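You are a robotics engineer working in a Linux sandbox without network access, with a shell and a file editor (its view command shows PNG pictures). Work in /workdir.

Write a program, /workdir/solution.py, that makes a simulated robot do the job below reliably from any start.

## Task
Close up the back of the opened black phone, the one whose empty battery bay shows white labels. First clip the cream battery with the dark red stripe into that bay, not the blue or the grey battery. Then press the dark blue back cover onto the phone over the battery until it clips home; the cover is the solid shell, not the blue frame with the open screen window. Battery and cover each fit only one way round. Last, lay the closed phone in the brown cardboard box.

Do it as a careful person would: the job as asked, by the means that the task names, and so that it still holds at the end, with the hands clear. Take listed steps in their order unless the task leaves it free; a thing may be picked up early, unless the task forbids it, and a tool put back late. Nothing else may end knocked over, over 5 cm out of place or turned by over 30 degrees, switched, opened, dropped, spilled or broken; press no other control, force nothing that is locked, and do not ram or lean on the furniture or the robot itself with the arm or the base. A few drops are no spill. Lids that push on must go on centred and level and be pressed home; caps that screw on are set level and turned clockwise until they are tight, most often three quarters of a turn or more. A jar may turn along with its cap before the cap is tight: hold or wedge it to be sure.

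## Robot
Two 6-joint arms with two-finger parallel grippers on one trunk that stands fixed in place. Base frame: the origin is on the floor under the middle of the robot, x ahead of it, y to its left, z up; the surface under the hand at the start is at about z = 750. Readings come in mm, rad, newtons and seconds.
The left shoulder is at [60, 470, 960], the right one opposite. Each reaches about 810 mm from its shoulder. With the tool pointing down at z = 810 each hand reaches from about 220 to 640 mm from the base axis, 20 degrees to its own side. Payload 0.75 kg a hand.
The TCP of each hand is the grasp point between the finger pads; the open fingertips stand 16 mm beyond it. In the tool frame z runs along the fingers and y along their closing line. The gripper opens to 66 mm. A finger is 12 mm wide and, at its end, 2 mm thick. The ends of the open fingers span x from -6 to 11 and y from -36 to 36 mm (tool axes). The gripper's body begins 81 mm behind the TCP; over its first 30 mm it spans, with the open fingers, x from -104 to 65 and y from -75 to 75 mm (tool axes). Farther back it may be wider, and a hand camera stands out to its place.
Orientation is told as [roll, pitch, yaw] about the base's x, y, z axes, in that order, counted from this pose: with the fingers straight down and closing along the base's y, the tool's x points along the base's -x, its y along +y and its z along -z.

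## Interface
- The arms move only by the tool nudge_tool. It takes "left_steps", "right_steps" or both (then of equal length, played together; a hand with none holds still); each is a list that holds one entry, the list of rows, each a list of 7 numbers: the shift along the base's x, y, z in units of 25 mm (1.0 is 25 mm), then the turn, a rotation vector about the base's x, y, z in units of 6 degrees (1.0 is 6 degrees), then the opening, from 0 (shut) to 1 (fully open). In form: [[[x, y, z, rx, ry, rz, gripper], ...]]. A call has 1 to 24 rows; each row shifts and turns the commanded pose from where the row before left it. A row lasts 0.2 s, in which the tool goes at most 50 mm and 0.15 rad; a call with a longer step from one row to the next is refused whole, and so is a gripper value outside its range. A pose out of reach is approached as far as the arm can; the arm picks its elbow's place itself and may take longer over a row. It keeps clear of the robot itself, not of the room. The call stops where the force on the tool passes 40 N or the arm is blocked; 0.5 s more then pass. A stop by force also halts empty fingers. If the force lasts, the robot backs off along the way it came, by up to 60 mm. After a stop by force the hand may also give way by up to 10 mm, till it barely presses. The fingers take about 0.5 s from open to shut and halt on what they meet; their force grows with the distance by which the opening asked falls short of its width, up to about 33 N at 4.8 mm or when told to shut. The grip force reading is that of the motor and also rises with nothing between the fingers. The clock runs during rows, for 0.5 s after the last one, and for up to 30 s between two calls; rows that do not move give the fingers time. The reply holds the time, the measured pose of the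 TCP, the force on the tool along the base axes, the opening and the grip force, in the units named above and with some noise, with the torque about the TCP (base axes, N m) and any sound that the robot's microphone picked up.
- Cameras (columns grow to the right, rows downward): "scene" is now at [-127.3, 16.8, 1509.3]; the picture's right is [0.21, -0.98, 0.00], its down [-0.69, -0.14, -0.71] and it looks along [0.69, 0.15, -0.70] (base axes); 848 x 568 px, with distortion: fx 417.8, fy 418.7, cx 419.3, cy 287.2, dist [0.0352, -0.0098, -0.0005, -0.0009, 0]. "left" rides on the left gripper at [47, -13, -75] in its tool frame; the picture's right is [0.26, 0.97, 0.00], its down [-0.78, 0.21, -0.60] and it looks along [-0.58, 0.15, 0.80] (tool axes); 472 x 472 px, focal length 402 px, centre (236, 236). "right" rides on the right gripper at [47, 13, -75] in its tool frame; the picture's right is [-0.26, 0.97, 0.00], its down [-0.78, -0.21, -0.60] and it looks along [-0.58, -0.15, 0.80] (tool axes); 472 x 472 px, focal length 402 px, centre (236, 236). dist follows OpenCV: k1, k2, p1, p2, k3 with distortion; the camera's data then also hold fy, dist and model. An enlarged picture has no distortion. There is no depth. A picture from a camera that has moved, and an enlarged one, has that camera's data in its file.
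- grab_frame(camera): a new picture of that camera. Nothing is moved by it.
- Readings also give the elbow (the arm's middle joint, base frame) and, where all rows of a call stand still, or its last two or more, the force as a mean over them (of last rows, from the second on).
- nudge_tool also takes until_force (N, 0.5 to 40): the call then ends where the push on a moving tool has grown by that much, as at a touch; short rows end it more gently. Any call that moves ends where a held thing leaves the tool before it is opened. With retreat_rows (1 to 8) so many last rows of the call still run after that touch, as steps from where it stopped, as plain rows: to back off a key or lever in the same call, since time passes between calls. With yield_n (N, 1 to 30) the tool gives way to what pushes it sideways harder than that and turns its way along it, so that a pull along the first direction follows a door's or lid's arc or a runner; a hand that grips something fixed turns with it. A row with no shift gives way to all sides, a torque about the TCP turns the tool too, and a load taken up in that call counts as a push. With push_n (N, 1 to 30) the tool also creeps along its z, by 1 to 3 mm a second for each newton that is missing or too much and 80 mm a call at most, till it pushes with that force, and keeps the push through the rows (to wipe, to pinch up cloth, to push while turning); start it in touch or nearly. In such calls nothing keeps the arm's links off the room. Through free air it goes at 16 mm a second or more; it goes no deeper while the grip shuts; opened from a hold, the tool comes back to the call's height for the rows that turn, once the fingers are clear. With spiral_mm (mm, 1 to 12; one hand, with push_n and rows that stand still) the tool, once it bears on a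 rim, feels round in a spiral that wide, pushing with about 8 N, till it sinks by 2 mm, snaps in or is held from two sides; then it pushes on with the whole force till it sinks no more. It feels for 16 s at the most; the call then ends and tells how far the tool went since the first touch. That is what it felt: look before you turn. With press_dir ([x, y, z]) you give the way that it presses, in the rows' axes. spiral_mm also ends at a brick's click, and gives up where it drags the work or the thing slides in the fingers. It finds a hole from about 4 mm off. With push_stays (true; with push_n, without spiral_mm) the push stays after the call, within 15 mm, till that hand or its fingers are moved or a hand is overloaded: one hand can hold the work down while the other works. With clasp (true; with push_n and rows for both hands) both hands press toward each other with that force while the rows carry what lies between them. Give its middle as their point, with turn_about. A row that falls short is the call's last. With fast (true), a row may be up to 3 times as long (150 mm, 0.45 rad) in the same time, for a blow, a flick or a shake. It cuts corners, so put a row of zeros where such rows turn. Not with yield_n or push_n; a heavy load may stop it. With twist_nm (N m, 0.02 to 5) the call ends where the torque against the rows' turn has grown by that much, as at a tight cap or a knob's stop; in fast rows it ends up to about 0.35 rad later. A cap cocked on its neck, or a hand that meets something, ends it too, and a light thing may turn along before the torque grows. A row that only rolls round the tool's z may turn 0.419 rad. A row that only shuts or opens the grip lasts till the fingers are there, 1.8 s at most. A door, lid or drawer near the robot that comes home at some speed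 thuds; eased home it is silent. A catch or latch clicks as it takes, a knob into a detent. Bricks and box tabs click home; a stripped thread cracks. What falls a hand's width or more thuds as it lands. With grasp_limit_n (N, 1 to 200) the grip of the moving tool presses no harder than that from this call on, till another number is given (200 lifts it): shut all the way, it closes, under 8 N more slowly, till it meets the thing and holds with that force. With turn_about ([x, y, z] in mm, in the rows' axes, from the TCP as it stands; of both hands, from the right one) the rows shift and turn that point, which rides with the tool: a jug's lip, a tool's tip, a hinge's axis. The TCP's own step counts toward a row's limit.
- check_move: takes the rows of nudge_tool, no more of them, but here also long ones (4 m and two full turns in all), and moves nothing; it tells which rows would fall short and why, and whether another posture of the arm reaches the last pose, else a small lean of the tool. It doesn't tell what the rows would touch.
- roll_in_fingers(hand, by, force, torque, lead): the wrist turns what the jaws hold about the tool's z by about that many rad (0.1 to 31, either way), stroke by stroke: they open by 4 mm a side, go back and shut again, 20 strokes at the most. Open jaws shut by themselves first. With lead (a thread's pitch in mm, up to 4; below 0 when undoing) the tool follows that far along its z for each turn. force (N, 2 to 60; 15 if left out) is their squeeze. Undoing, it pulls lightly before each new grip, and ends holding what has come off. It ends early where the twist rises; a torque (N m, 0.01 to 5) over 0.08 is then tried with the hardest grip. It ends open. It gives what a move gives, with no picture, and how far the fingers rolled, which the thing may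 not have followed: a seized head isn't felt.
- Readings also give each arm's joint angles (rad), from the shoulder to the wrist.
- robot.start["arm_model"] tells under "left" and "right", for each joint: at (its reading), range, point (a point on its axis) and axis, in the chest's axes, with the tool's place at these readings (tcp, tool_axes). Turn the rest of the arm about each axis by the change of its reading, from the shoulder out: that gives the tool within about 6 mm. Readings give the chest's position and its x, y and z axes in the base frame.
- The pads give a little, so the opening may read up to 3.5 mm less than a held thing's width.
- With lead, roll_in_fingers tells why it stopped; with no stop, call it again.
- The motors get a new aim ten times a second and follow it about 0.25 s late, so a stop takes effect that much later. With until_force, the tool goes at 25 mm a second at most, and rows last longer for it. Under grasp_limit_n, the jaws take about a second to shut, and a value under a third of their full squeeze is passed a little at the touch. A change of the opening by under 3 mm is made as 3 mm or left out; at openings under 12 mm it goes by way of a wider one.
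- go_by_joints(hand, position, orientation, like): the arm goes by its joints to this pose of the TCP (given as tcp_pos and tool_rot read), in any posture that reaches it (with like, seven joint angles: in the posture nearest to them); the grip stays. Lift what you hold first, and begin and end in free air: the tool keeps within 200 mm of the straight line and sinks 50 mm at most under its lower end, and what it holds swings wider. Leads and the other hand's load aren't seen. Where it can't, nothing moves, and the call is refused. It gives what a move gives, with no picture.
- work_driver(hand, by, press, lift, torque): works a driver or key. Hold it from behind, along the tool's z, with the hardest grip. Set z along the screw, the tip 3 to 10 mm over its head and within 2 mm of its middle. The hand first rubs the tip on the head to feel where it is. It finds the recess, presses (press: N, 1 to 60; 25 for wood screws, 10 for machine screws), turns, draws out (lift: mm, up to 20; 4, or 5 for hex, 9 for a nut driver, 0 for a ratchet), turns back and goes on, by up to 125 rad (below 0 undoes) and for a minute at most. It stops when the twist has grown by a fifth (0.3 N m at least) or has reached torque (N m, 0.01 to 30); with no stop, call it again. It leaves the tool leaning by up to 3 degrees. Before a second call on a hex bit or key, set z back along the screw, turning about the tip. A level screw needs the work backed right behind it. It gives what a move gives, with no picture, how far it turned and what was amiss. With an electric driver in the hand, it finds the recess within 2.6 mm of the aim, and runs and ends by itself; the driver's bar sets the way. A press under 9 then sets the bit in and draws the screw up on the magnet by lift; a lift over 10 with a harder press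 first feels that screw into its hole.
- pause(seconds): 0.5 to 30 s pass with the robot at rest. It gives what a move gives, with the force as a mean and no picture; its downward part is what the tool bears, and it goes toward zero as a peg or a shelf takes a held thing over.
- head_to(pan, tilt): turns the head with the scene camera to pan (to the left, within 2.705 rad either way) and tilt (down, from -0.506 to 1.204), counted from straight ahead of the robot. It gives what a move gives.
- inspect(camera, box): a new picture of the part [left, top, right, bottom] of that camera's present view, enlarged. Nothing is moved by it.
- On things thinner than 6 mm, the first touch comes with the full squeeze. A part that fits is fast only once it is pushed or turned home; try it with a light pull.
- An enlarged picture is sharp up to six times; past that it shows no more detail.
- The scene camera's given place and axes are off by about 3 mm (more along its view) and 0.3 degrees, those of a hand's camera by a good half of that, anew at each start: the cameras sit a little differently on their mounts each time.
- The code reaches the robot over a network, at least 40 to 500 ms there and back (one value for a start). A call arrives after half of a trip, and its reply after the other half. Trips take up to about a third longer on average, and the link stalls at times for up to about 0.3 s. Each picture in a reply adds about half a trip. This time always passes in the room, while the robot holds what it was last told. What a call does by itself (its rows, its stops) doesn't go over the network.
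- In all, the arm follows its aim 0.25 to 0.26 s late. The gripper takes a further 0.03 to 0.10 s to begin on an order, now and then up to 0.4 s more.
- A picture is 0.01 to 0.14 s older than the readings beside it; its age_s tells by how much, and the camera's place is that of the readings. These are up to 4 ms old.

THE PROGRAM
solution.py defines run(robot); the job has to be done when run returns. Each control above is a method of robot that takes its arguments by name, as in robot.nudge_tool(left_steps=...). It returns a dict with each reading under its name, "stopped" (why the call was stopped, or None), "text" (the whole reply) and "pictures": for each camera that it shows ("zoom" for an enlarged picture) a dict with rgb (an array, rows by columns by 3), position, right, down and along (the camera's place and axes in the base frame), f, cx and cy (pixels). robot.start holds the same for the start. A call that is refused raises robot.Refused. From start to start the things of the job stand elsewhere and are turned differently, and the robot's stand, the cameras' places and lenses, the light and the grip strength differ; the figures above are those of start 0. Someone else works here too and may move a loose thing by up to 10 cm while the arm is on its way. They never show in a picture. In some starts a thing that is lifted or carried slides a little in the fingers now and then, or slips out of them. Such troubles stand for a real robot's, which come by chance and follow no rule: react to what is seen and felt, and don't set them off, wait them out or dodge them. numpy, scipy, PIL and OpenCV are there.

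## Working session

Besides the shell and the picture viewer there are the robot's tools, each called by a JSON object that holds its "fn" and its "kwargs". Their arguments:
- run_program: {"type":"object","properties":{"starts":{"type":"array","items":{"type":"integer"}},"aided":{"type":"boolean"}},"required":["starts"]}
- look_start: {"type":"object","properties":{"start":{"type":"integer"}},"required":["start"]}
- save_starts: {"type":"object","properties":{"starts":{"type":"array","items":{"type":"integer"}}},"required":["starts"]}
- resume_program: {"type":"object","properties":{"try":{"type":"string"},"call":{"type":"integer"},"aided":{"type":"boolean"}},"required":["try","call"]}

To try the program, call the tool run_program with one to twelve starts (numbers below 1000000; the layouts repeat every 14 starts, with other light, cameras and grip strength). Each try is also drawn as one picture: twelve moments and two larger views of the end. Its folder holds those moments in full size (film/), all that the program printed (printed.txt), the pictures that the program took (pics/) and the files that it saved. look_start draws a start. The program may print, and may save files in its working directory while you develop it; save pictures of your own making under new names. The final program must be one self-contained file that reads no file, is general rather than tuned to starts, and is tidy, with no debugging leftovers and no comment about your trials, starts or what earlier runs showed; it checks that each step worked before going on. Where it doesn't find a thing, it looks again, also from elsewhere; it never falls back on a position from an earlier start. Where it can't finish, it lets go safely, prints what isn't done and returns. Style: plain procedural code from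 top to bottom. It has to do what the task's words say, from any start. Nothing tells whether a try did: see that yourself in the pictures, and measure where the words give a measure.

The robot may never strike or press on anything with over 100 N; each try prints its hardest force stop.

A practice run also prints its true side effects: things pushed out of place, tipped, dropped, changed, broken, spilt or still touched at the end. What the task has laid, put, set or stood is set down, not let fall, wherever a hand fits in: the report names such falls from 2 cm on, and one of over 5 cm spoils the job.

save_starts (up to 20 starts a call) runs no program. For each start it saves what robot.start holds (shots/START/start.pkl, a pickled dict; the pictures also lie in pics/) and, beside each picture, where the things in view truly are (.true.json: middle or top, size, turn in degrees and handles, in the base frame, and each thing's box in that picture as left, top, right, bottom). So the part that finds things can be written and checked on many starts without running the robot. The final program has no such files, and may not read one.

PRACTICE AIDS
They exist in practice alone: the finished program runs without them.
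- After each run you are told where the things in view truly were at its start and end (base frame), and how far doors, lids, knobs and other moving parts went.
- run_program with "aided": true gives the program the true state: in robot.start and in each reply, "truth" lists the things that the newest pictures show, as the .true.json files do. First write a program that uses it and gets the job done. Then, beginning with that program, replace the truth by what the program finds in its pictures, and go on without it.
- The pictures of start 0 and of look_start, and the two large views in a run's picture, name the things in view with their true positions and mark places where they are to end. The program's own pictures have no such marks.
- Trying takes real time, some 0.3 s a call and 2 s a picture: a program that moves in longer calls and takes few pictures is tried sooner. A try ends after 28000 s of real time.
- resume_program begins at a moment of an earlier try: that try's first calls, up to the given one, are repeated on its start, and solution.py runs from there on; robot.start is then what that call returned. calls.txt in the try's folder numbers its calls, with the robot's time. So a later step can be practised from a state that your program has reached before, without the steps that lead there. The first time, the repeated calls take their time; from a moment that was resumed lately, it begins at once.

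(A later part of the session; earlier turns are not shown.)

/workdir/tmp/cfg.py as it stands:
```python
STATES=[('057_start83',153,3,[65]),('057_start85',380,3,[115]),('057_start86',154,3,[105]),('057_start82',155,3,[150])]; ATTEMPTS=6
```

```bash
cd /workdir && cat src/f_job.py; cat mains/full.py mains/res.py; cat build.sh
```

```text
# ---------------------------------------------------------------- the job

WORK_PLACE = shift(280, -30, BENCH) @ turn(z=-90)
BOX_DEPTH = 6.5
# (cost, x, y, yaw) from its free place: where a part that lies face down leaves the leaning gripper room to turn it over.
TURNING_PLACES = [(abs(x - 15) + abs(y) / 3 + abs(abs(yaw) - 90), x, y, yaw)
                  for x in (5, 15, 25) for y in (-20, 0, 20) for yaw in (-102, -90, -78, 78, 90, 102)]
# fits: 1 goes into the phone, -1 goes over it. tilt: roll and pitch while a corner is tucked in, with dip to go.
PARTS = {
    "battery": {"phone": "phone", "home": BATTERY_HOME, "fits": 1, "hand": "right", "turned": True,
                "depth": 2.8, "tolerance": (3, 2.5, 0.9), "tilt": (10, 11), "dip": 2.5, "stand": (58, 38, 45),
                "stops": ((-14, -8, 30), (-9, -5.5, 18), (-6, -4, 10)),
                "strokes": ((-3, -3, 0), (-3, 1.5, 0), (1.5, 1.5, 0)),
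                "aside": shift(275, -165, BENCH) @ turn(z=-60)},
    "cover": {"phone": "loaded phone", "home": COVER_HOME, "fits": -1, "hand": "left", "turned": False,
              "depth": 5.0, "tolerance": (4, 3, 1.3), "tilt": (8, 3.2), "dip": 0.8, "stand": (60, 60, 45),
              "stops": ((-100, -9, 32), (-40, -8, 19), (-9, -7, 11)),
              "strokes": ((-4.5, -4, 0), (4, -4, 0), (4.5, 3, 0), (7.5, 3.5, 0)),
              "aside": shift(270, 170, BENCH) @ turn(z=-75)},
}


def room_at(name, place, but=None):
    """How much room a thing and the open fingers round it would have at place, with one other thing left out."""
    points = np.vstack([outline(name), apply(grip_at(0, 6), gripper_points(FULL_OPEN))])
    return clearance(apply(place, points), bodies_but(name.split()[-1], but))


def free_place(name):
    """A place on the bench with room round it, near the one that suits the thing best."""
    part = PARTS.get(name.split()[-1])
    best = shift(z=size_of(name)[2]) @ (part["aside"] if part else WORK_PLACE)
    xs, ys = (range(-10, 31, 5), range(-50, 91, 5)) if part else (range(-10, 11, 5), range(-10, 31, 5))
    places = [shift(x, y) @ best for x in xs for y in ys]
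    return max(places, key=lambda place: min(room_at(name, place), 25) - 0.2 * norm(place[:3, 3] - best[:3, 3]))


def lay_out(name, pose, place):
    """Carry a thing to place with the same face up; tells whether a grip was found for that."""
    part = PARTS.get(name, {"depth": 6, "hand": "right", "tolerance": (5, 3, 2)})
    choice = choose_grip(name, pose, place, part["depth"], (part["hand"], other(part["hand"])), (False, True))
    if choice:
        log("lay out", name, choice[0], desc(place), choice[1][:3, 3])
        pick_up(choice[0], model_for(name, pose), pose, choice[1], part["tolerance"])
        set_down(choice[0], place)
        remember(name, place)
    return bool(choice)


def plan_turning(name, pose):
    """The hand, the grip and the tool's poses that lay a part face up in a free place, or None."""
    rest = free_place(name)
    places = [shift(x, y) @ rest @ turn(z=yaw)
              for x in (0, 12, 25, 40) for y in (0, -20, 20, -40, 40) for yaw in range(-180, 180, 15)]
    places = sorted((place for place in places if room_at(name, place) > 5),
                    key=lambda place: norm(gap_between(place, rest) * [1, 1, 0, 0, 0, 30]))
    best = None
    for (hand, grip, quarter, lean), place in itertools.product(edge_grips(name, pose)[:8], places):
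        tools = swing_down(name, hand, grip, quarter, lean, place)
        if len(tools) >= 5:
            return hand, grip, tools
        if len(tools) > len(best[2] if best else []):
            best = hand, grip, tools
    return best


def turn_face_up(name, pose):
    """Take a part that leans, stands or lies face down and lay it face up; tells whether a way was found for that."""
    plan = plan_turning(name, pose)
    if plan:
        hand, grip, tools = plan
        log("swing", hand, desc(grip), desc(tools[0] @ inv(grip)), len(tools))
        pick_up(hand, model_for(name, pose), pose, grip, (3.5, 3, 1.3))
        travel(hand, shift(z=14) @ tools[0])
        for tool in tools:
            move(hand, tool, 4)
        let_go(hand)
    return bool(plan)


def put_in_free_place(name, pose):
    """Move a thing to, or at least toward, where it lies face up and the hands and the head camera get at it well."""
    place = free_place(name)
    if (pose[2, 2] > 0 and lay_out(name, pose, place)) or (name in PARTS and turn_face_up(name, pose)):
        return
    for x, y, yaw in ranked(TURNING_PLACES, 5)[:12] if pose[2, 2] < -0.85 else ():
        flat = placed(place[:3, 3] + [x, y, 0], turn(z=yaw))
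        face_down = flat @ upper_face(name, pose)
        if room_at(name, flat) > 5 and plan_turning(name, face_down) and lay_out(name, pose, face_down):
            return
    push_clear(model_for(name, pose), pose)


def tuck_poses(hand, name, phone):
    """Poses of a leaning part in the phone's frame: on its way down, with one corner dipped in, and drawn to both walls.

    The strokes lead away from the shoulder, as the way down does.
    """
    part = PARTS[name]
    ways = np.where(outward(hand, phone) @ phone[:2, :2] < 0, -1, 1)
    sides = ways * part["fits"]
    corner = size_of(name) * [*sides / 2, -1]
    tilt = turn(y=sides[0] * part["tilt"][1]) @ turn(x=-sides[1] * part["tilt"][0])
    return [part["home"] @ shift(*corner + [x * ways[0], y * ways[1], z + part["dip"]]) @ tilt @ shift(*-corner)
            for x, y, z in part["stops"] + part["strokes"]]


def rehearse(hand, name, phone, poses, grip):
    """Go the way down to the phone with the empty hand; gives the phone's pose as seen from each stop."""
    model = PARTS[name]["phone"]
    phone = sight(hand, model, phone, before(hand, phone @ poses[0] @ grip, 15), size_of(model)[1] + 15)
    sightings = []
    for pose in poses[:3]:
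        move(hand, phone @ pose @ grip, 5)
        phone, _ = look(hand, model, phone, STEADY if sightings else NEAR_BY)
        sightings.append(phone)
    remember("phone", phone)
    return sightings


def tuck_in(hand, name, poses, sightings):
    """Put the held part in its place on the phone and let go."""
    arm, model = arms[hand], PARTS[name]["phone"]
    travel(hand, sightings[0] @ poses[0] @ inv(arm["held"]))
    in_hand(hand)
    seen, _ = look(hand, model, sightings[0], ON_BENCH, 25, (name, arm["held"]))
    log("moved", desc(inv(sightings[0]) @ seen))
    moved = seen @ inv(sightings[0]) if norm(seen[:2, 3] - sightings[0][:2, 3]) > 2 else np.eye(4)
    for pose, sighting in zip(poses[1:3], sightings[1:]):
        move(hand, moved @ sighting @ pose @ inv(arm["held"]), 5)
        in_hand(hand)
        seen, _ = look(hand, "plain phone", moved @ sighting, KNOWN, held=(name, arm["held"]), least=0)
        moved = seen @ inv(sighting)
        log("moved", desc(inv(sighting) @ seen))
    phone = moved @ sightings[-1]
    remember("phone", phone)
    ways, ahead = np.sign(poses[-1] - poses[3])[:2, 3], np.zeros(2)
    for pose in poses[3:]:
        glide(hand, phone @ shift(*ahead) @ pose @ inv(arm["held"]))
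        ahead = ways * np.maximum(0, ways * (inv(phone) @ tool_pose(hand) @ arm["held"] - pose)[:2, 3])
        log(off_plan(hand, name, phone, pose))
    let_go(hand)


def get_ready(name):
    """Shift the phone and a part until the part can be fitted from where both lie.

    Gives the part's pose, and the grip to take it with, or None if it lies in its place on the phone already.
    """
    part, slack = PARTS[name], 0
    for rounds in range(6):
        if rounds > 1:
            world["setbacks"] += 1
        pose = find(name)
        if at_phone(name, pose, 1):
            if at_home(name, pose):
                return pose, None
        elif tilt_of(pose) < 8:
            phone = find(part["phone"])
            if not (at_phone(name, pose, 1) or at_work_place(phone, name, slack)):
                put_in_free_place(part["phone"], phone)
                slack += 7
                continue
            home = phone @ part["home"]
            choice = choose_grip(name, pose, home, part["depth"], [part["hand"]], [part["turned"]], (0, -0.12, 0.12))
            if choice and not at_phone(name, pose, 1):
                return pose, choice[1]
        put_in_free_place(name, pose)
    raise Trouble(f"the {name} and the phone still lie awkwardly")


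def at_work_place(phone, name, slack):
    """Whether both hands can work on the phone where it lies, once the part is lifted.

    slack (mm) allows for the head camera seeing the phone somewhat off the place where a hand has just laid it.
    """
    offset = gap_between(phone, WORK_PLACE @ shift(-10))
    room = min(4, room_at("phone", free_place("phone"), name) - 8 - slack / 2)
    return np.all(abs(offset[:2]) < np.add([18, 28], slack)) and norm(offset[3:]) < 0.2 and room_at("phone", phone, name) > room


def seat_battery(guess):
    """Look at the battery on the phone; gives its pose, and whether it lies in the bay."""
    hand = PARTS["battery"]["hand"]
    move(hand, before(hand, level(guess) @ grip_at(0, 0, turned=True), 30), 12)
    battery, view = look(hand, "battery", guess, span=14)
    note_phone(view, "battery", battery)
    seat = inv(world["bodies"]["phone"][0] @ BATTERY_HOME) @ battery
    log("SEAT battery", desc(seat), truth("battery"))
    sideways, upward = (5, 9) if world["snaps"] else (2.2, 5)
    return battery, norm(seat[:2, 3]) < sideways and abs(seat[2, 3]) < upward and tilt_of(seat) < 12


def seat_cover(cover):
    """Look at the cover on the phone, and push it toward an edge that rides on the phone until it drops over.

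    Gives its pose, and whether it lies level.
    """
    hand, phone = PARTS["cover"]["hand"], world["bodies"]["phone"][0]
    limit = 7 if world["snaps"] else 3.5
    for pushes in range(4):
        set_opening(hand, FULL_OPEN)
        move(hand, before(hand, level(cover) @ grip_at(-30, 0), 45), 12)
        cover, _ = look(hand, "cover", cover, span=14)
        seat = inv(phone @ COVER_HOME) @ cover
        rises = seat[2, :2] * size_of("cover")[:2] + [1.8, 0]   # until it is pressed, the windows' end stands higher
        log("SEAT cover", desc(seat), rises, truth("cover"))
        uphill = np.sign(rises) * (abs(rises) == abs(rises).max())
        start = level(cover) @ shift(*-uphill * (size_of("cover")[:2] / 2 + [10, 14])) @ grip_at(0, 8)
        reached = within_reach(hand, (start, before(hand, start, 25)), 0)
        if abs(rises).max() < limit or tilt_of(seat) > 12 or pushes == 3 or not reached:
            break
        shove(hand, start, 12 * level(cover)[:3, :2] @ uphill)
    remember("phone", placed(cover[:3, 3] - COVER_HOME[:3, 3], phone))
    return cover, abs(rises).max() < limit + 1


def press_home(name, pose):
    """Press on a part that lies in its place on the phone until it is heard to clip in."""
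    hand = PARTS[name]["hand"]
    set_opening(hand, 14)
    for x in size_of(name)[0] * np.array([0, 0.28, -0.2]):
        grip = grip_at(x, 0, PARTS[name]["turned"])
        move(hand, before(hand, pose @ grip, 18), 10)
        move(hand, before(hand, pose @ grip, 2), 5)
        press(hand, 26)
        rise(hand, 20, 8)
        if world["snaps"]:
            break
    set_opening(hand, FULL_OPEN)


def fit_part(name, seat):
    """Lay a part on the phone unless it lies there already, and clip it in; if it lies wrongly, take it off again."""
    part = PARTS[name]
    hand = part["hand"]
    pose, grip = get_ready(name)
    if grip is None:
        hover(hand, before(hand, level(pose) @ grip_at(0, 0, part["turned"]), 50))
    else:
        poses = tuck_poses(hand, name, world["bodies"]["phone"][0])
        sightings = rehearse(hand, name, world["bodies"]["phone"][0], poses, grip)
        pick_up(hand, name, pose, grip, part["tolerance"])
        tuck_in(hand, name, poses, sightings)
        pose = world["bodies"]["phone"][0] @ part["home"]
    keep(name + "_tucked")
    pose, seated = seat(pose)
    if seated and not world["snaps"]:
        press_home(name, level(pose))
        pose, seated = seat(pose)
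    if not (seated and world["snaps"]):
        put_in_free_place(name, pose)
        raise Trouble(f"the {name} did not clip in")
    forget(name)


def plan_laying(box):
    """The hand, the tool's last pose in the box and the grip's offset that lay the phone there with room all round.

    The tool leans outward to reach that far, and its long block points back over the near wall.
    """
    walls = [body for name, body in world["bodies"].items() if name.startswith("box")]
    grid = np.array(list(itertools.product(range(-32, 33, 8), range(-32, 33, 8), (0, 8, 15))))
    spots = apply(box, grid + [0, 0, -46])
    options = []
    for hand, lean, swing in itertools.product(HANDS, range(10, 44, 3), range(-39, 66, 8)):
        back = -outward(hand, box)
        place = placed([0, 0, 0], box) @ turn(z=np.degrees(np.arctan2(back[1], back[0])) + SIDE[hand] * swing - yaw_of(box))
        tool = place @ grip_at(0, BOX_DEPTH, lean=lean)
        wrists = spots + tool[:3, 3] - 200 * (inv(arms[hand]["skew"]) @ tool)[:3, 2]
        stretch = norm(wrists[:, :2] - [60, 470 * SIDE[hand]], axis=1)
        reached = np.flatnonzero(stretch < 578)
        points = apply(tool, gripper_points(58))
        hand_room = clearance(points[points[:, 2] < 70] + spots[reached, None], walls)
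        for offset in (0, 15, 30):
            phone_room = clearance(apply(place @ shift(-offset), outline("closed phone")) + spots[reached, None], walls)
            costs = (0.6 * lean + 0.15 * offset + grid[reached, 2] + 22 * (swing < 9) + 6 * (hand == "right")
                     + np.maximum(0, stretch[reached] - 548) ** 2 / 60
                     + 2.5 * np.maximum(0, 24 - phone_room) + 2.5 * np.maximum(0, 17 - hand_room))
            options += [(cost, hand, shift(*spots[index]) @ tool, offset)
                        for cost, index, clear in zip(costs, reached, (phone_room > 11) & (hand_room > 4)) if clear]
    for _, hand, tool, offset in sorted(options, key=lambda option: option[0]):
        if all(joints_for(hand, over(hand, tool, up)) is not None for up in range(-8, 113, 12)):
            return hand, tool, offset
    raise Trouble("no hand reaches into the box")


def over(hand, tool, height):
    """A pose above tool that needs no straighter an arm."""
    return shift(*-outward(hand, tool) * max(height, 0) ** 2 / 800, height) @ tool


def lies_in(box, phone):
    pose = inv(box) @ phone
    return np.all(abs(pose[:2, 3]) < size_of("box")[:2] / 2 - 20) and pose[2, 3] < -25 and tilt_of(pose) < 10


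def lay_down(hand, tool, hang):
    """Lower the phone, whose far end hangs by this much, to the box's floor and let go; gives its pose.

    The low end meets the floor first, then the phone turns level between the fingertips.
    """
    follow(hand, [reach(hand, over(hand, tool, hang + height)) for height in range(60, 10, -8)])
    for height in np.arange(hang + 4, -9, -7):
        move(hand, over(hand, tool, height), 4)
        pose, view = look(hand, "closed phone", tool_pose(hand) @ arms[hand]["held"], PIVOTING, least=0)
        arms[hand]["held"] = inv(view["tool"]) @ pose
        log("down", round(height), "slope", round(tilt_of(pose), 1), reading(hand, "contact_force"), tool_pose(hand)[:3, 3] - tool[:3, 3])
        if tilt_of(pose) < 7 or not holds(hand):
            break
    let_go(hand, 7.5)
    return look(hand, "closed phone", pose)[0]


def box_phone():
    """Carry the closed phone to the box and lay it in, unless it lies there already."""
    sighting = find("box")
    phone = find("closed phone")
    if lies_in(sighting, phone):
        return
    box = placed([*sighting[:2, 3], BENCH + size_of("box")[2]], level(sighting))
    remember("box", box)
    hand, tool, offset = plan_laying(box)
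    log("laying", hand, desc(inv(box) @ tool @ inv(grip_at(0, BOX_DEPTH))), offset, joints_for(hand, tool).round(3).tolist())
    grips = [grip_at(offset, BOX_DEPTH), grip_at(-offset, BOX_DEPTH, turned=True)]
    grips = [grip for grip in grips if tilt_of(phone) < 8 and grip_room(hand, "closed phone", phone, grip) > 5]
    if not grips:
        put_in_free_place("closed phone", phone)
        raise Trouble(f"the closed phone lay awkwardly for the {hand} hand")
    grip = min(grips, key=lambda entry: abs(joints_for(hand, phone @ entry)[5] - joints_for(hand, tool)[5]))
    held = pick_up(hand, "closed phone", phone, grip, (5, 3, 1.6))
    hang = (60 - offset) * np.sin(np.radians(tilt_of(inv(box) @ tool @ held)))
    travel(hand, shift(*-15 * outward(hand, tool)) @ over(hand, tool, 71 + hang))
    in_hand(hand)
    view = area_view(FAR_AREA)
    hide_arm(view, hand)
    seen, shares = fit(view, "box", sighting, [10, 10, 1, 0.5, 0.5, 10], (8, 5, 3, 2))
    note(view, "box", seen, shares)
    if merit_of(shares) < 0.6 or norm((seen - sighting)[:2, 3]) > 7 or abs(yaw_of(inv(sighting) @ seen)) > 5:
        raise Trouble("the box is no longer where it was")
    move(hand, over(hand, tool, 71 + hang), 10)
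    try:
        phone = lay_down(hand, tool, hang)
    finally:
        move(hand, over(hand, tool, 90), 12)
    log("lies", desc(inv(box) @ phone))
    if not lies_in(box, phone):
        raise Trouble("the phone does not lie flat in the box")
def test(robot):
    begin(robot); work(robot)
def test(robot):
    import glob,re
    for run,n,first in STATES:
        t=[l for l in open(f'/workdir/runs/{run}/calls.txt') if l.split()[:1]==[str(n)]][0].split()[1]
        if abs(float(t)-robot.start['time'])<6 and (robot.start.get('truth') is not None): 
            a=pickle.load(open(glob.glob(f'/workdir/runs/{run}/state_*_{n}.pkl')[0],'rb'))
            if a[2] is None or 'arm_model' not in robot.start or True: break
    log('RESUME',run,n)
    restore(robot,(run,n))
    for h in HANDS: arms[h].setdefault('width',34); arms[h]['lead']=SAGGED.copy() if arms[h]['load'] else arms[h]['lead']
    for k,s in (('cover stand',(60,60,45)),):
        if k in world['bodies']: world['bodies'][k]=(world['bodies'][k][0],np.array(s))
    clear_hands(); work(robot,first)
#!/bin/bash
cd /workdir
if [ -n "$1" ]; then cat src/[a-y]_*.py mains/common.py "$@" > solution.py
else cat src/[a-z]_*.py | grep -vE '^\s*(log|note|keep)\(' > solution.py; fi
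python3 -m py_compile solution.py
```

```bash
cd /workdir && cat src/b_vision.py; cat mains/common.py; ls runs/063_start107 runs/063_start107/pics | head -40; echo "ATTEMPTS=3" > tmp/cfg.py; ./build.sh mains/full.py tmp/cfg.py
```

```text
# ---------------------------------------------------------------- what things look like

# An edge's tint weighs red, green and blue so that the inner side of the edge comes out higher.
TINTS = np.array([[-1 / 3] * 3, [1 / 3] * 3, [0.5, 0.5, -1], [-0.8, -0.5, 1], [0.7, 0.5, -1.1],
                  [0, -1, 0], [0.8, 0, -0.8], [-0.8, 0, 1.2]])
DARK, LIGHT, CREAM, BLUE, WINDOW, RED, BROWN, PALE = range(8)
BAY = (-5.0, 49.0, -17.5, 17.5)


def rim(x0, x1, y0, y1, radius, z, gap=2.0):
    """Points round a rounded rectangle: a row holds a point, its outward normal and its tangent."""
    corners = np.array([(x1 - radius, y1 - radius), (x0 + radius, y1 - radius),
                        (x0 + radius, y0 + radius), (x1 - radius, y0 + radius)])
    rows = []
    for index, (first, last) in enumerate(zip(corners, np.roll(corners, -1, axis=0))):
        side = np.pi / 2 * (index + 1)
        count = int(round(norm(last - first) / gap))
        spots = [(first, side - np.pi / 12 * step) for step in (5, 3, 1) if radius]
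        spots += [(first + (step + 1) / (count + 1) * (last - first), side) for step in range(count)]
        for (x, y), angle in spots:
            cos, sin = np.cos(angle), np.sin(angle)
            rows.append([x + radius * cos, y + radius * sin, z, cos, sin, 0, -sin, cos, 0])
    return np.array(rows)


def stroke(first, last, normal):
    """Rows like those of rim for a straight edge."""
    way = np.subtract(last, first)
    return np.array([[*(first + part * way), *normal, *way / norm(way)] for part in np.linspace(0.1, 0.9, 12)])


def ring(radius):
    """Rows like those of rim for a circle."""
    angles = np.linspace(0, 2 * np.pi, 36, endpoint=False)
    return np.array([[radius * cos, radius * sin, 0, cos, sin, 0, -sin, cos, 0]
                     for cos, sin in zip(np.cos(angles), np.sin(angles))])


def facing(edge, x=None, but_x=None):
    """The part of a rim whose normal has (x) or has not (but_x) this x component."""
    return edge[abs(edge[:, 3] - x) < 0.5] if x else edge[abs(edge[:, 3] - but_x) > 0.5]


def model_of(size, *edges):
    """Each edge is (part, when it shows, tint, rim). The origin is the middle of the top face."""
    rows = np.vstack([edge[3] for edge in edges])
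    part, shows, tint = (np.concatenate([[edge[field]] * len(edge[3]) for edge in edges]) for field in range(3))
    rows[:, 5] += (shows == "upper") * 1.0 - np.isin(shows, ("lower", "glossy wall"))
    return {"size": size, "points": rows[:, :3], "normals": rows[:, 3:6], "tangents": rows[:, 6:],
            "part": part, "shows": shows, "tint": tint}


PHONE_BODY = [("body", "upper", DARK, rim(-57, 57, -23.5, 23.5, 6.3, 0)),
              ("body", "glossy wall", DARK, rim(-57, 57, -23.5, 23.5, 6.3, -10))]
BATTERY_MARKS = [("stripe", "always", RED, rim(-23.22, 25.3, -15.56, -6.37, 0, 0)),
                 ("cap", "always", LIGHT, facing(rim(-24.13, 26.5, -16.9, 16.9, 0, 0), x=-1))]
BATTERY_FACES = [edge for outline, face, z in (("upper", "above", -0.4), ("lower", "below", -4.6)) for edge in (
    ("body", outline, CREAM, facing(rim(-24.1, 26.3, -16.8, 16.8, 0, z), but_x=-1)),
    ("cap", outline, DARK, facing(rim(-26.4, 26.3, -16.8, 16.8, 0, z, 3), x=-1)),
    ("cap", face, LIGHT, facing(rim(-24.1, 26.3, -16.8, 16.8, 0, z, 3), x=-1)))]
BATTERY_CORNERS = [(part, shows, tint, stroke((x, 16.8 * side, -1), (x, 16.8 * side, -4), (np.sign(x), side * out, 0))[::3])
                   for side in (-1, 1) for part, shows, tint, x, out in (
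                       ("body", "corner", CREAM, 26.3, 1), ("cap", "corner", DARK, -26.4, 1))]
COVER = [("body", "upper", BLUE, rim(-59.26, 59.26, -25.73, 25.73, 8.2, 0.45)),
         ("body", "lower", BLUE, rim(-59.13, 59.13, -25.6, 25.6, 8.1, -7.7)),
         *[("windows", shows, WINDOW, rim(*window, z)) for shows, z in (("front", 0), ("back", -0.65))
           for window in ((-52.93, -27.2, -19.78, 3.87, 5.3), (-52.91, -29.21, 12.52, 21.34, 3.2))]]
BATTERY_HOME = shift(22, 0, -0.2)
COVER_HOME = shift(0, 0, 1.5)
MODELS = {
    "phone": model_of(
        (114, 47, 10.5), *PHONE_BODY,
        ("bay", "bay wall", DARK, rim(*BAY, 0, 0)),
        ("label", "bay floor", LIGHT, rim(25.9, 46.1, -15.1, 15.1, 0, -5.7)),
        ("plates", "bay floor", LIGHT, rim(5, 22.1, 1.45, 15.05, 0, -5.7, 3)),
        ("plates", "bay floor", LIGHT, rim(5, 22.1, -15.05, -1.45, 0, -5.7, 3))),
    "plain phone": model_of((114, 47, 10.5), *PHONE_BODY),
    "loaded phone": model_of(
        (114, 47, 10.5), *PHONE_BODY,
        *[(part, shows, tint, rows + np.r_[BATTERY_HOME[:3, 3], np.zeros(6)]) for part, shows, tint, rows in BATTERY_MARKS],
        ("battery", "always", CREAM, facing(rim(-4.5, 48.5, -17, 17, 0, -0.4), but_x=-1))),
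    "battery": model_of(
        (53, 34, 5), *BATTERY_MARKS,
        ("body", "upper", CREAM, facing(rim(-26.5, 26.26, -16.83, 16.93, 0, -1.5), but_x=-1)),
        ("body", "lower", CREAM, facing(rim(-26.5, 26.26, -16.83, 16.93, 0, -3.9), but_x=-1))),
    "tumbled battery": model_of((53, 34, 5), *BATTERY_FACES, *BATTERY_CORNERS),
    "cover": model_of((119, 51.5, 7), *COVER),
    "closed phone": model_of((119, 51.5, 12), *COVER),
    "spool": model_of((57, 57, 27), ("body", "always", PALE, ring(28.5)), ("hole", "always", DARK, ring(7.5))),
    "box": model_of(
        (200, 170, 60),
        ("body", "upper", BROWN, rim(-100, 100, -85, 85, 0, 0, 5)),
        ("body", "lower", BROWN, rim(-100, 100, -85, 85, 0, -60, 5))),
    "open fingers": model_of((12, 71, 0), *[edge for side in (-1, 1) for edge in (
        ("tips", "always", DARK, stroke((8.1, 33 * side, 16.4), (-1.67, 33 * side, 16.4), (0, -side, 1))),
        ("insides", "always", DARK, stroke((-1.67, 33 * side, 16.4), (-9.02, 35.1 * side, -3.6), (0, -side, 0))),
        ("outsides", "always", DARK, stroke((8.1, 35.5 * side, 16.4), (12, 44.6 * side, -3.6), (0, side, 0))))]),
}


def corners_of(size, margin=0.0):
    length, width, height = size
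    return np.array([[x * (length / 2 + margin), y * (width / 2 + margin), z]
                     for x in (-1, 1) for y in (-1, 1) for z in (margin, -height)])


def size_of(name):
    return np.array(MODELS[name]["size"], float)


def finger_corners(side, opening, margin=0.0):
    """Corners of a finger's last 60 mm, in the tool's frame."""
    inner = opening / 2 - margin
    return np.array([[x, side * y, z] for z, xs, ys in (
        (16.4 + margin, (-1.7 - margin, 8.1 + margin), (inner, inner + 2.5 + 2 * margin)),
        (-43.6, (-24 - margin, 20 + margin), (inner, inner + 30 + 2 * margin))) for x in xs for y in ys])


# ---------------------------------------------------------------- pictures

def camera_pose(picture):
    pose = shift(*picture["position"])
    pose[:3, :3] = Rotation.from_matrix(np.transpose([picture[axis] for axis in ("right", "down", "along")])).as_matrix()
    return pose


def view_of(picture, pose):
    rgb = picture["rgb"].astype(np.float32)
    return {"rgb": rgb, "pose": pose, "f": picture["f"], "centre": np.array([picture["cx"], picture["cy"]]),
            "hidden": np.zeros(rgb.shape[:2], np.uint8)}


def project(view, points):
    local = apply(inv(view["pose"]), points)
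    return view["centre"] + view["f"] * local[..., :2] / np.maximum(local[..., 2:], 1.0)


def on_plane(view, points, height):
    """Where the lines of sight through the points meet the level plane at this height (x, y)."""
    rays = view["pose"][:3, 3] - points
    return (points + rays * (height - points[:, 2:]) / rays[:, 2:])[:, :2]


def sample(image, pixels, outside=0):
    """The image's values at an array of pixel places that has two leading axes."""
    places = (pixels - 0.5).astype(np.float32)
    return cv2.remap(image, places[..., 0], places[..., 1], cv2.INTER_LINEAR,
                     borderMode=cv2.BORDER_CONSTANT, borderValue=(outside,) * 3)


def hide(view, corners):
    """Mark the part of the picture that the body with these corners covers."""
    cv2.fillConvexPoly(view["hidden"], cv2.convexHull(project(view, corners).astype(np.int32)), 255)


def showing(view, model, pose):
    """Which of the model's edge points can be seen, as far as the thing's own shape goes."""
    points, shows = model["points"], model["shows"]
    rays = apply(inv(pose), view["pose"][:3, 3]) - points
    shares = rays * model["normals"] / norm(rays, axis=1, keepdims=True)
    toward, above = shares[:, 0] + shares[:, 1], rays[:, 2] / norm(rays, axis=1)
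    x, y, _ = (points - rays * points[:, 2:] / rays[:, 2:]).T
    through_bay = (x > BAY[0] + 0.7) & (x < BAY[1] - 0.7) & (abs(y) < BAY[3] - 0.7)
    rules = {"upper": toward * above < 0, "lower": toward * np.sign(above) > 0.02, "corner": shares[:, 0] * shares[:, 1] < 0,
             "above": above > 0.15, "below": above < -0.15, "front": toward > 0.02, "back": toward < 0,
             "glossy wall": toward > 0.25, "bay wall": toward < -0.12, "bay floor": through_bay}
    return np.select([shows == rule for rule in rules], list(rules.values()), True)


def find_edges(view, points, tangents, normals, tints, scope):
    """Search scope mm to both sides of each edge point for a step in its tint.

    Gives the normals of the planes of sight through the steps, which points are in view, and which have a step.
    """
    pixels = project(view, points)
    along = project(view, points + 0.5 * tangents) - pixels
    along /= norm(along, axis=1, keepdims=True) + 1e-9
    across = along[:, ::-1] * [-1, 1]
    across *= np.sign(np.sum(across * (project(view, points + 0.5 * normals) - pixels), axis=1, keepdims=True))
    span = max(2.0, scope * view["f"] / np.median(norm(points - view["pose"][:3, 3], axis=1)))
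    steps = np.arange(-span - 4, span + 4.01, 0.5)
    line = pixels[:, None] + steps[:, None] * across[:, None]
    colours = np.mean([sample(view["rgb"], line + side * along[:, None]) for side in range(-2, 3)], axis=0)
    slopes = -2 * ndimage.gaussian_filter1d(colours, 1.6, axis=1, order=1)
    slope = np.einsum("nsc,nc->ns", slopes, TINTS[tints])
    slope = np.where(tints[:, None] == WINDOW, np.maximum(slope, abs(slopes.mean(axis=2)) / 2), slope)
    slope, steps = slope[:, 7:-7], steps[7:-7]
    peaks = (slope[:, 1:-1] > slope[:, :-2]) & (slope[:, 1:-1] >= slope[:, 2:])
    merit = np.where(peaks, slope[:, 1:-1], 0) * np.exp(-0.5 * (steps[1:-1] / span) ** 2)
    best = merit.argmax(axis=1) + 1
    inner, peak, outer = (slope[np.arange(len(points)), best + step] for step in (-1, 0, 1))
    offset = steps[best] + np.clip(0.25 * (inner - outer) / np.minimum(inner - 2 * peak + outer, -1e-6), -0.5, 0.5)
    rays = np.c_[(pixels + offset[:, None] * across - view["centre"]) / view["f"], np.ones(len(points))]
    planes = np.cross(rays, np.c_[along, np.zeros(len(points))]) @ view["pose"][:3, :3].T
    in_view = sample(view["hidden"], line[:, [0, len(line[0]) // 2, -1]], outside=255).max(axis=1) == 0
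    return planes / (norm(planes, axis=1, keepdims=True) + 1e-9), in_view, in_view & (merit.max(axis=1) > 0) & (peak > 2.5)


def fit(view, name, guess, loose, scopes, start=None):
    """The pose that lays the model's edges on the picture's, and for each part in view the share that matches.

    loose tells how far off the guess may be: mm along and degrees about the thing's own axes.
    """
    model, pose, eye = MODELS[name], guess if start is None else start, view["pose"][:3, 3]
    axes = np.kron(np.eye(2), guess[:3, :3])
    stiffness = axes / np.r_[loose[:3], np.radians(loose[3:])] ** 2 @ axes.T
    grain = norm(guess[:3, 3] - eye) / view["f"]
    for scope in scopes:
        planes, in_view, found = find_edges(view, apply(pose, model["points"]), model["tangents"] @ pose[:3, :3].T,
                                            model["normals"] @ pose[:3, :3].T, model["tint"], scope)
        in_view &= showing(view, model, pose)
        found &= in_view
        scale = max(scope / 3, 0.5 * grain)
        for _ in range(5):
            points = apply(pose, model["points"])
            misses = np.sum(planes * (points - eye), axis=1)
            weights = found / (scale ** 2 + misses ** 2) / 4
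            jacobian = np.c_[planes, np.cross(points - pose[:3, 3], planes)]
            step = np.linalg.solve(jacobian.T * weights @ jacobian + stiffness,
                                   stiffness @ gap_between(guess, pose) - jacobian.T @ (weights * misses))
            pose = placed(pose[:3, 3] + step[:3], spin(step[3:]) @ pose)
    matched = found & (abs(misses) < max(0.35, grain, scopes[-1] / 2))
    shares = {}
    for part in set(model["part"]):
        visible = in_view[model["part"] == part].sum()
        if part == "body" or visible >= 12:
            shares[part] = matched[model["part"] == part].sum() / max(20 if part == "body" else 1, visible)
    return pose, shares


def search(view, name, middle, half, yaws, grain, count=3, attitude=np.eye(4)):
    """Likely poses of a thing within half (x, y) of middle, turned from attitude by one of the yaws, the best first."""
    model = MODELS[name]
    border = int(np.ceil((norm(model["size"][:2]) / 2 + model["size"][2] * 1.2) / grain))
    inner = np.ceil(np.divide(half, grain)).astype(int)
    xs, ys = (middle[axis] + grain * np.arange(-inner[axis] - border, inner[axis] + border + 1) for axis in (0, 1))
    pixels = project(view, np.stack(np.broadcast_arrays(xs[:, None], ys, middle[2]), axis=-1))
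    blur = 0.5 * grain * view["f"] / norm(middle - view["pose"][:3, 3])
    plane = cv2.GaussianBlur(sample(cv2.GaussianBlur(view["rgb"], (0, 0), blur), pixels), (0, 0), 0.7)
    clear = cv2.erode((sample(view["hidden"], pixels, outside=255) == 0).astype(np.uint8), np.ones((5, 5)))
    responses = {}
    for tint in set(model["tint"]):
        dx, dy = np.gradient(plane @ TINTS[tint].astype(np.float32))
        for way in range(24):
            drop = -dx * np.cos(way * np.pi / 12) - dy * np.sin(way * np.pi / 12)
            response = np.clip(drop / (np.hypot(dx, dy) + 4), 0, 1) ** 3
            responses[tint, way] = cv2.dilate(np.where(clear, response, 0.15).astype(np.float32), np.ones((2, 2)))
    scores = np.zeros((len(yaws), *(2 * inner + 1)), np.float32)
    for score, yaw in zip(scores, yaws):
        pose = shift(*middle) @ turn(z=yaw) @ attitude
        seen = showing(view, model, pose)
        points, ahead, beside = (on_plane(view, apply(pose, (model["points"] + step)[seen]), middle[2])
                                 for step in (0, model["tangents"], model["normals"]))
        across = (ahead - points)[:, ::-1] * [-1, 1]
        across *= np.sign(np.sum(across * (beside - points), axis=1, keepdims=True))
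        cells = np.rint((points - middle[:2]) / grain + 0.5)
        ways = np.rint(np.arctan2(across[:, 1], across[:, 0]) * 12 / np.pi).astype(int) % 24
        for (i, j), tint, way in zip(np.clip(cells.astype(int) + border, 0, 2 * border), model["tint"][seen], ways):
            score += responses[tint, way][i:i + score.shape[0], j:j + score.shape[1]]
        score /= seen.sum()
    peaks = np.argwhere(scores == ndimage.maximum_filter(scores, (5, 9, 9), mode="nearest"))
    peaks = peaks[np.argsort(-scores[tuple(peaks.T)])[:count]]
    return [shift(xs[i + border], ys[j + border], middle[2]) @ turn(z=yaws[index]) @ attitude for index, i, j in peaks]

import sys,pickle,os
def desc(p): return f"{p[:3,3].round(1)} rpy {Rotation.from_matrix(p[:3,:3]).as_euler('xyz',degrees=True).round(1)}"
def sh(s): return ' '.join(f'{k}:{v:.2f}' for k,v in sorted(s.items()))
def extra(r):
    return [l for l in r['text'].split('\n') if not l.startswith(('left_','right_','time','chest','head pan')) and 'joints allow' not in l]
NCALL=[0]; TRUE={}; BYST={}; TN={'opened keypad phone':'phone','phone back cover':'cover','cream phone battery':'battery'}
def truth(name=None):
    if name is None:
        if TRUE: call('grab_frame',camera='scene')
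        return 'TRUTH '+' '.join(f"{k}{[int(v) for v in t['centre']]} yaw {int(t['yaw']-90)} tilt {t.get('tilt')}" for k,t in TRUE.items())
    if name not in TRUE or 'phone' not in TRUE: return ''
    P,Q=(shift(*TRUE[k]['centre'])@turn(z=TRUE[k]['yaw']-90) for k in ('phone',name)); d=inv(P@PARTS[name]['home'])@Q
    return f"true {d[:3,3].round(0)} yaw {yaw_of(d):.0f} tilt {TRUE[name].get('tilt')}"
def true_pose(name):
    t=TRUE.get({'closed phone':'cover'}.get(name,name.split()[-1]))
    return f"TRUE {[int(v) for v in t['centre'][:2]]} top {t['foot_top_z'][1]:.0f} yaw {t['yaw']-90:.0f} tilt {t.get('tilt')}" if t else ''
def off_plan(hand,name,phone,pose):
    return 'off plan '+desc(inv(phone@pose)@tool_pose(hand)@arms[hand]['held'])+str(reading(hand,'contact_force'))
_call=call
def call(name,**a):
    r=_call(name,**a); NCALL[0]+=1
    if name=='nudge_tool':
        h='left' if 'left_steps' in a else 'right'
        open('trace.txt','a').write(f"{NCALL[0]} {h[0]} n{len(a[h+'_steps'][0])} q{np.round(r[h+'_joint angles'],3)[[0,1,3,5]].tolist()} p{np.round(r[h+'_tcp_pos']).astype(int).tolist()} F{np.round(r[h+'_contact_force']).astype(int).tolist()} o{r[h+'_opening']} {'STOP' if r['stopped'] else ''}\n")
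    for t in r.get('truth') or []:
        if t['name'] in TN: TRUE[TN[t['name']]]=t
        elif 'centre' in t and ('yaw' in t or 'now' in t):
            now=np.r_[t['centre'],t.get('yaw',t.get('now'))]; was=BYST.setdefault(t['name'],now)
            if abs(now-was).max()>2.5: print('   BYSTANDER',t['name'],'#',NCALL[0],was,'->',now); BYST[t['name']]=now
    if name in('nudge_tool','pause') and (extra(r) or r['stopped']): print('   #',NCALL[0],r['time'],r['stopped'],extra(r))
    return r
SHOT=[0]
def shot(view,items,tag=''):
    im=(255*(view['rgb'][...,::-1]/255.)**.75).astype(np.uint8).copy()
    for name,pose in items:
        m=MODELS[name]; s=showing(view,m,pose)
        for a in project(view,apply(pose,m['points'][s])):
            if 0<a[0]<im.shape[1] and 0<a[1]<im.shape[0] and not view['hidden'][int(a[1]),int(a[0])]: cv2.circle(im,(int(a[0]*4-2),int(a[1]*4-2)),3,(0,255,0),-1,cv2.LINE_AA,2)
    cv2.putText(im,f'{SHOT[0]} {tag}',(5,20),0,.6,(0,0,255),2); cv2.imwrite(f'v{SHOT[0]:03d}.jpg',im); SHOT[0]+=1
def keep(tag,**kw):
    pickle.dump((arms,{k:v for k,v in world.items() if k not in('robot','readings')},world['robot'].start.get('arm_model'),kw),open(f'state_{tag}_{NCALL[0]}.pkl','wb')); print('KEPT',tag,'call',NCALL[0])
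def restore(robot,tag):
    import glob; a,w,m,kw=pickle.load(open(glob.glob(f'/workdir/runs/{tag[0]}/state_*_{tag[1]}.pkl')[0],'rb')); NCALL[0]=tag[1]
    for h in HANDS: arms[h].update(a[h])
    world.update(w); world.update(robot=robot,readings=robot.start)
    if 'left_tcp_pos' not in robot.start: call('pause',seconds=.5)
    return kw
def note(view,name,pose,shares,args=None,tag=""):
    pickle.dump((dict(view,rgb=view['rgb'].astype(np.uint8)),name,pose,args),open(f'w{SHOT[0]:03d}.pkl','wb'))
    print(f'  [{SHOT[0]}] #{NCALL[0]}',name,desc(pose),sh(shares),tag); shot(view,[(name,pose)],name)
def log(*a): print('  ',*a)
def work(robot,first=0):
    ok=True
    for index,(text,step) in list(enumerate(STEPS))[first:]:
        log("STEP",text); world["snaps"]=0
        ok=achieve(text,step)
        if not ok: print("Not done:",text); break
        keep(f"step{index}")
    if achieve("take the hands away",clear_hands) and ok: print("Done.")
def run(robot):
    sys.stdout=open('out.txt','w',buffering=1); np.set_printoptions(suppress=True,linewidth=250,precision=1)
    try: test(robot)
    except SystemExit as e: print('EXIT',e)
    except Exception:
        import traceback; print('CRASH',traceback.format_exc()[-900:])
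runs/063_start107:
calls.txt
film
film.png
pics
printed.txt
solution.py

runs/063_start107/pics:
000_left.json
000_left.png
000_right.json
000_right.png
000_scene.json
000_scene.png
007_scene.json
007_scene.png
008_left.json
008_left.png
009_right.json
009_right.png
010_zoom.json
010_zoom.png
011_zoom.json
011_zoom.png
012_zoom.json
012_zoom.png
013_zoom.json
013_zoom.png
014_zoom.json
014_zoom.png
021_right.json
021_right.png
024_right.json
024_right.png
027_right.json
027_right.png
029_right.json
029_right.png
032_right.json
```

{"fn": "run_program", "kwargs": {"starts": [107,109], "aided": true}}

```text
start 107: the program ran to its end; ended at 144 s after 98 calls; force stops 0; side effects: none; picture: runs/064_start107/film.png
truly, at the start (base frame, mm): opened keypad phone middle [287.0, 9.0, 756.0], turned -37.0 degrees; box for repaired phones top [557.0, -8.0, 752.0], turned -63.0 degrees; cream phone battery middle [350.0, -100.0, 788.0], turned 90.0 degrees; small transformer middle [355.0, -100.0, 767.0], turned 90.0 degrees; hot air heat knob middle [419.0, -252.0, 808.0], turned to -0.0 degrees (shut -120.0, open 120.0); hot air switch middle [424.0, -295.0, 807.0], turned to 12.0 degrees (shut 12.0, open -12.0); phone back cover middle [350.0, 150.0, 781.0], turned 90.0 degrees; hot air station middle [495.0, -266.0, 817.0], turned -90.0 degrees; solder wire spool middle [365.0, 150.0, 763.0], turned 90.0 degrees; hot air handpiece middle [534.0, -188.0, 795.0], turned -180.0 degrees; hot air cradle middle [543.0, -188.0, 780.0], turned 90.0 degrees; box for repaired phones middle [557.0, -8.0, 780.0], turned -63.0 degrees; hot air station flex middle [463.0, 118.0, 757.0]; hot air station plug middle [460.0, 350.0, 783.0], turned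 90.0 degrees; grey phone battery middle [495.0, 200.0, 753.0], turned 172.0 degrees; blue phone battery middle [555.0, 175.0, 753.0], turned -160.0 degrees
truly, at the end (base frame, mm): opened keypad phone middle [268.0, 0.0, 756.0], turned 0.0 degrees; box for repaired phones top [557.0, -8.0, 752.0], turned -63.0 degrees; hot air switch middle [424.0, -295.0, 807.0], turned to 12.0 degrees (shut 12.0, open -12.0); green flux lid middle [280.0, 480.0, 771.0], turned 90.0 degrees; hot air heat knob middle [419.0, -252.0, 808.0], turned to -0.0 degrees (shut -120.0, open 120.0); flux jar middle [280.0, 480.0, 762.0], turned 90.0 degrees; hot air station plug middle [460.0, 350.0, 783.0], turned 90.0 degrees; phone back cover middle [350.0, 150.0, 781.0], turned 90.0 degrees; solder wire spool middle [365.0, 150.0, 763.0], turned 90.0 degrees; hot air station middle [495.0, -266.0, 817.0], turned -90.0 degrees; charging hub plug middle [460.0, 447.0, 783.0], turned 90.0 degrees; cream phone battery middle [350.0, -100.0, 788.0], turned 90.0 degrees; small transformer middle [355.0, -100.0, 767.0], turned 90.0 degrees; parts tray middle [280.0, 600.0, 759.0], turned 90.0 degrees; black phone charger middle [460.0, 544.0, 792.0], turned 90.0 degrees; grey phone battery middle [495.0, 200.0, 753.0], turned 172.0 degrees
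truly, parts that move: hot air heat knob turns from -120 (shut) to 120 (open) degrees: -0 at the start, -0 to -0 on the way, -0 at the end; hot air switch turns from 12 (shut) to -12 (open) degrees: 12 at the start, 12 to 12 on the way, 12 at the end

start 109: the program ran to its end; ended at 344 s after 206 calls; force stops 0; side effects: none; picture: runs/064_start109/film.png
truly, at the start (base frame, mm): opened keypad phone middle [358.0, -21.0, 756.0], turned 92.0 degrees; box for repaired phones top [593.0, -57.0, 758.0], turned -21.0 degrees; cream phone battery middle [400.0, -150.0, 788.0], turned 90.0 degrees; small transformer middle [404.0, -151.0, 767.0], turned 90.0 degrees; phone back cover middle [400.0, 100.0, 781.0], turned 90.0 degrees; solder wire spool middle [416.0, 100.0, 763.0], turned 90.0 degrees; hot air heat knob middle [469.0, -302.0, 808.0], turned to -0.0 degrees (shut -120.0, open 120.0); hot air switch middle [474.0, -345.0, 807.0], turned to 12.0 degrees (shut 12.0, open -12.0); hot air station middle [545.0, -316.0, 817.0], turned -90.0 degrees; hot air station flex middle [513.0, 67.0, 758.0]; hot air station plug middle [510.0, 300.0, 783.0], turned 90.0 degrees; grey phone battery middle [545.0, 150.0, 753.0], turned 172.0 degrees; hot air handpiece middle [584.0, -238.0, 795.0], turned -180.0 degrees; box for repaired phones middle [594.0, -57.0, 785.0], turned -21.0 degrees; hot air cradle middle [593.0, -238.0, 780.0], turned 90.0 degrees; blue phone battery middle [605.0, 125.0, 753.0], turned -160.0 degrees
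truly, at the end (base frame, mm): opened keypad phone middle [580.0, -57.0, 762.0], turned -20.0 degrees; box for repaired phones top [591.0, -57.0, 755.0], turned -21.0 degrees; green flux lid middle [330.0, 430.0, 771.0], turned 90.0 degrees; flux jar middle [330.0, 430.0, 762.0], turned 90.0 degrees; hot air heat knob middle [469.0, -302.0, 808.0], turned to -0.0 degrees (shut -120.0, open 120.0); hot air switch middle [474.0, -345.0, 807.0], turned to 12.0 degrees (shut 12.0, open -12.0); small transformer middle [404.0, -150.0, 767.0], turned 90.0 degrees; hot air station plug middle [510.0, 300.0, 783.0], turned 90.0 degrees; parts tray middle [330.0, 550.0, 759.0], turned 90.0 degrees; charging hub plug middle [510.0, 397.0, 783.0], turned 90.0 degrees; hot air station middle [545.0, -316.0, 817.0], turned -90.0 degrees; solder wire spool middle [416.0, 100.0, 763.0], turned 90.0 degrees; black phone charger middle [510.0, 494.0, 792.0], turned 90.0 degrees; hot air handpiece middle [584.0, -239.0, 795.0], turned -180.0 degrees; grey phone battery middle [545.0, 150.0, 753.0], turned 172.0 degrees; hot air cradle middle [593.0, -239.0, 780.0], turned 91.0 degrees
truly, parts that move: hot air heat knob turns from -120 (shut) to 120 (open) degrees: -0 at the start, -0 to -0 on the way, -0 at the end; hot air switch turns from 12 (shut) to -12 (open) degrees: 12 at the start, 12 to 12 on the way, 12 at the end
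```

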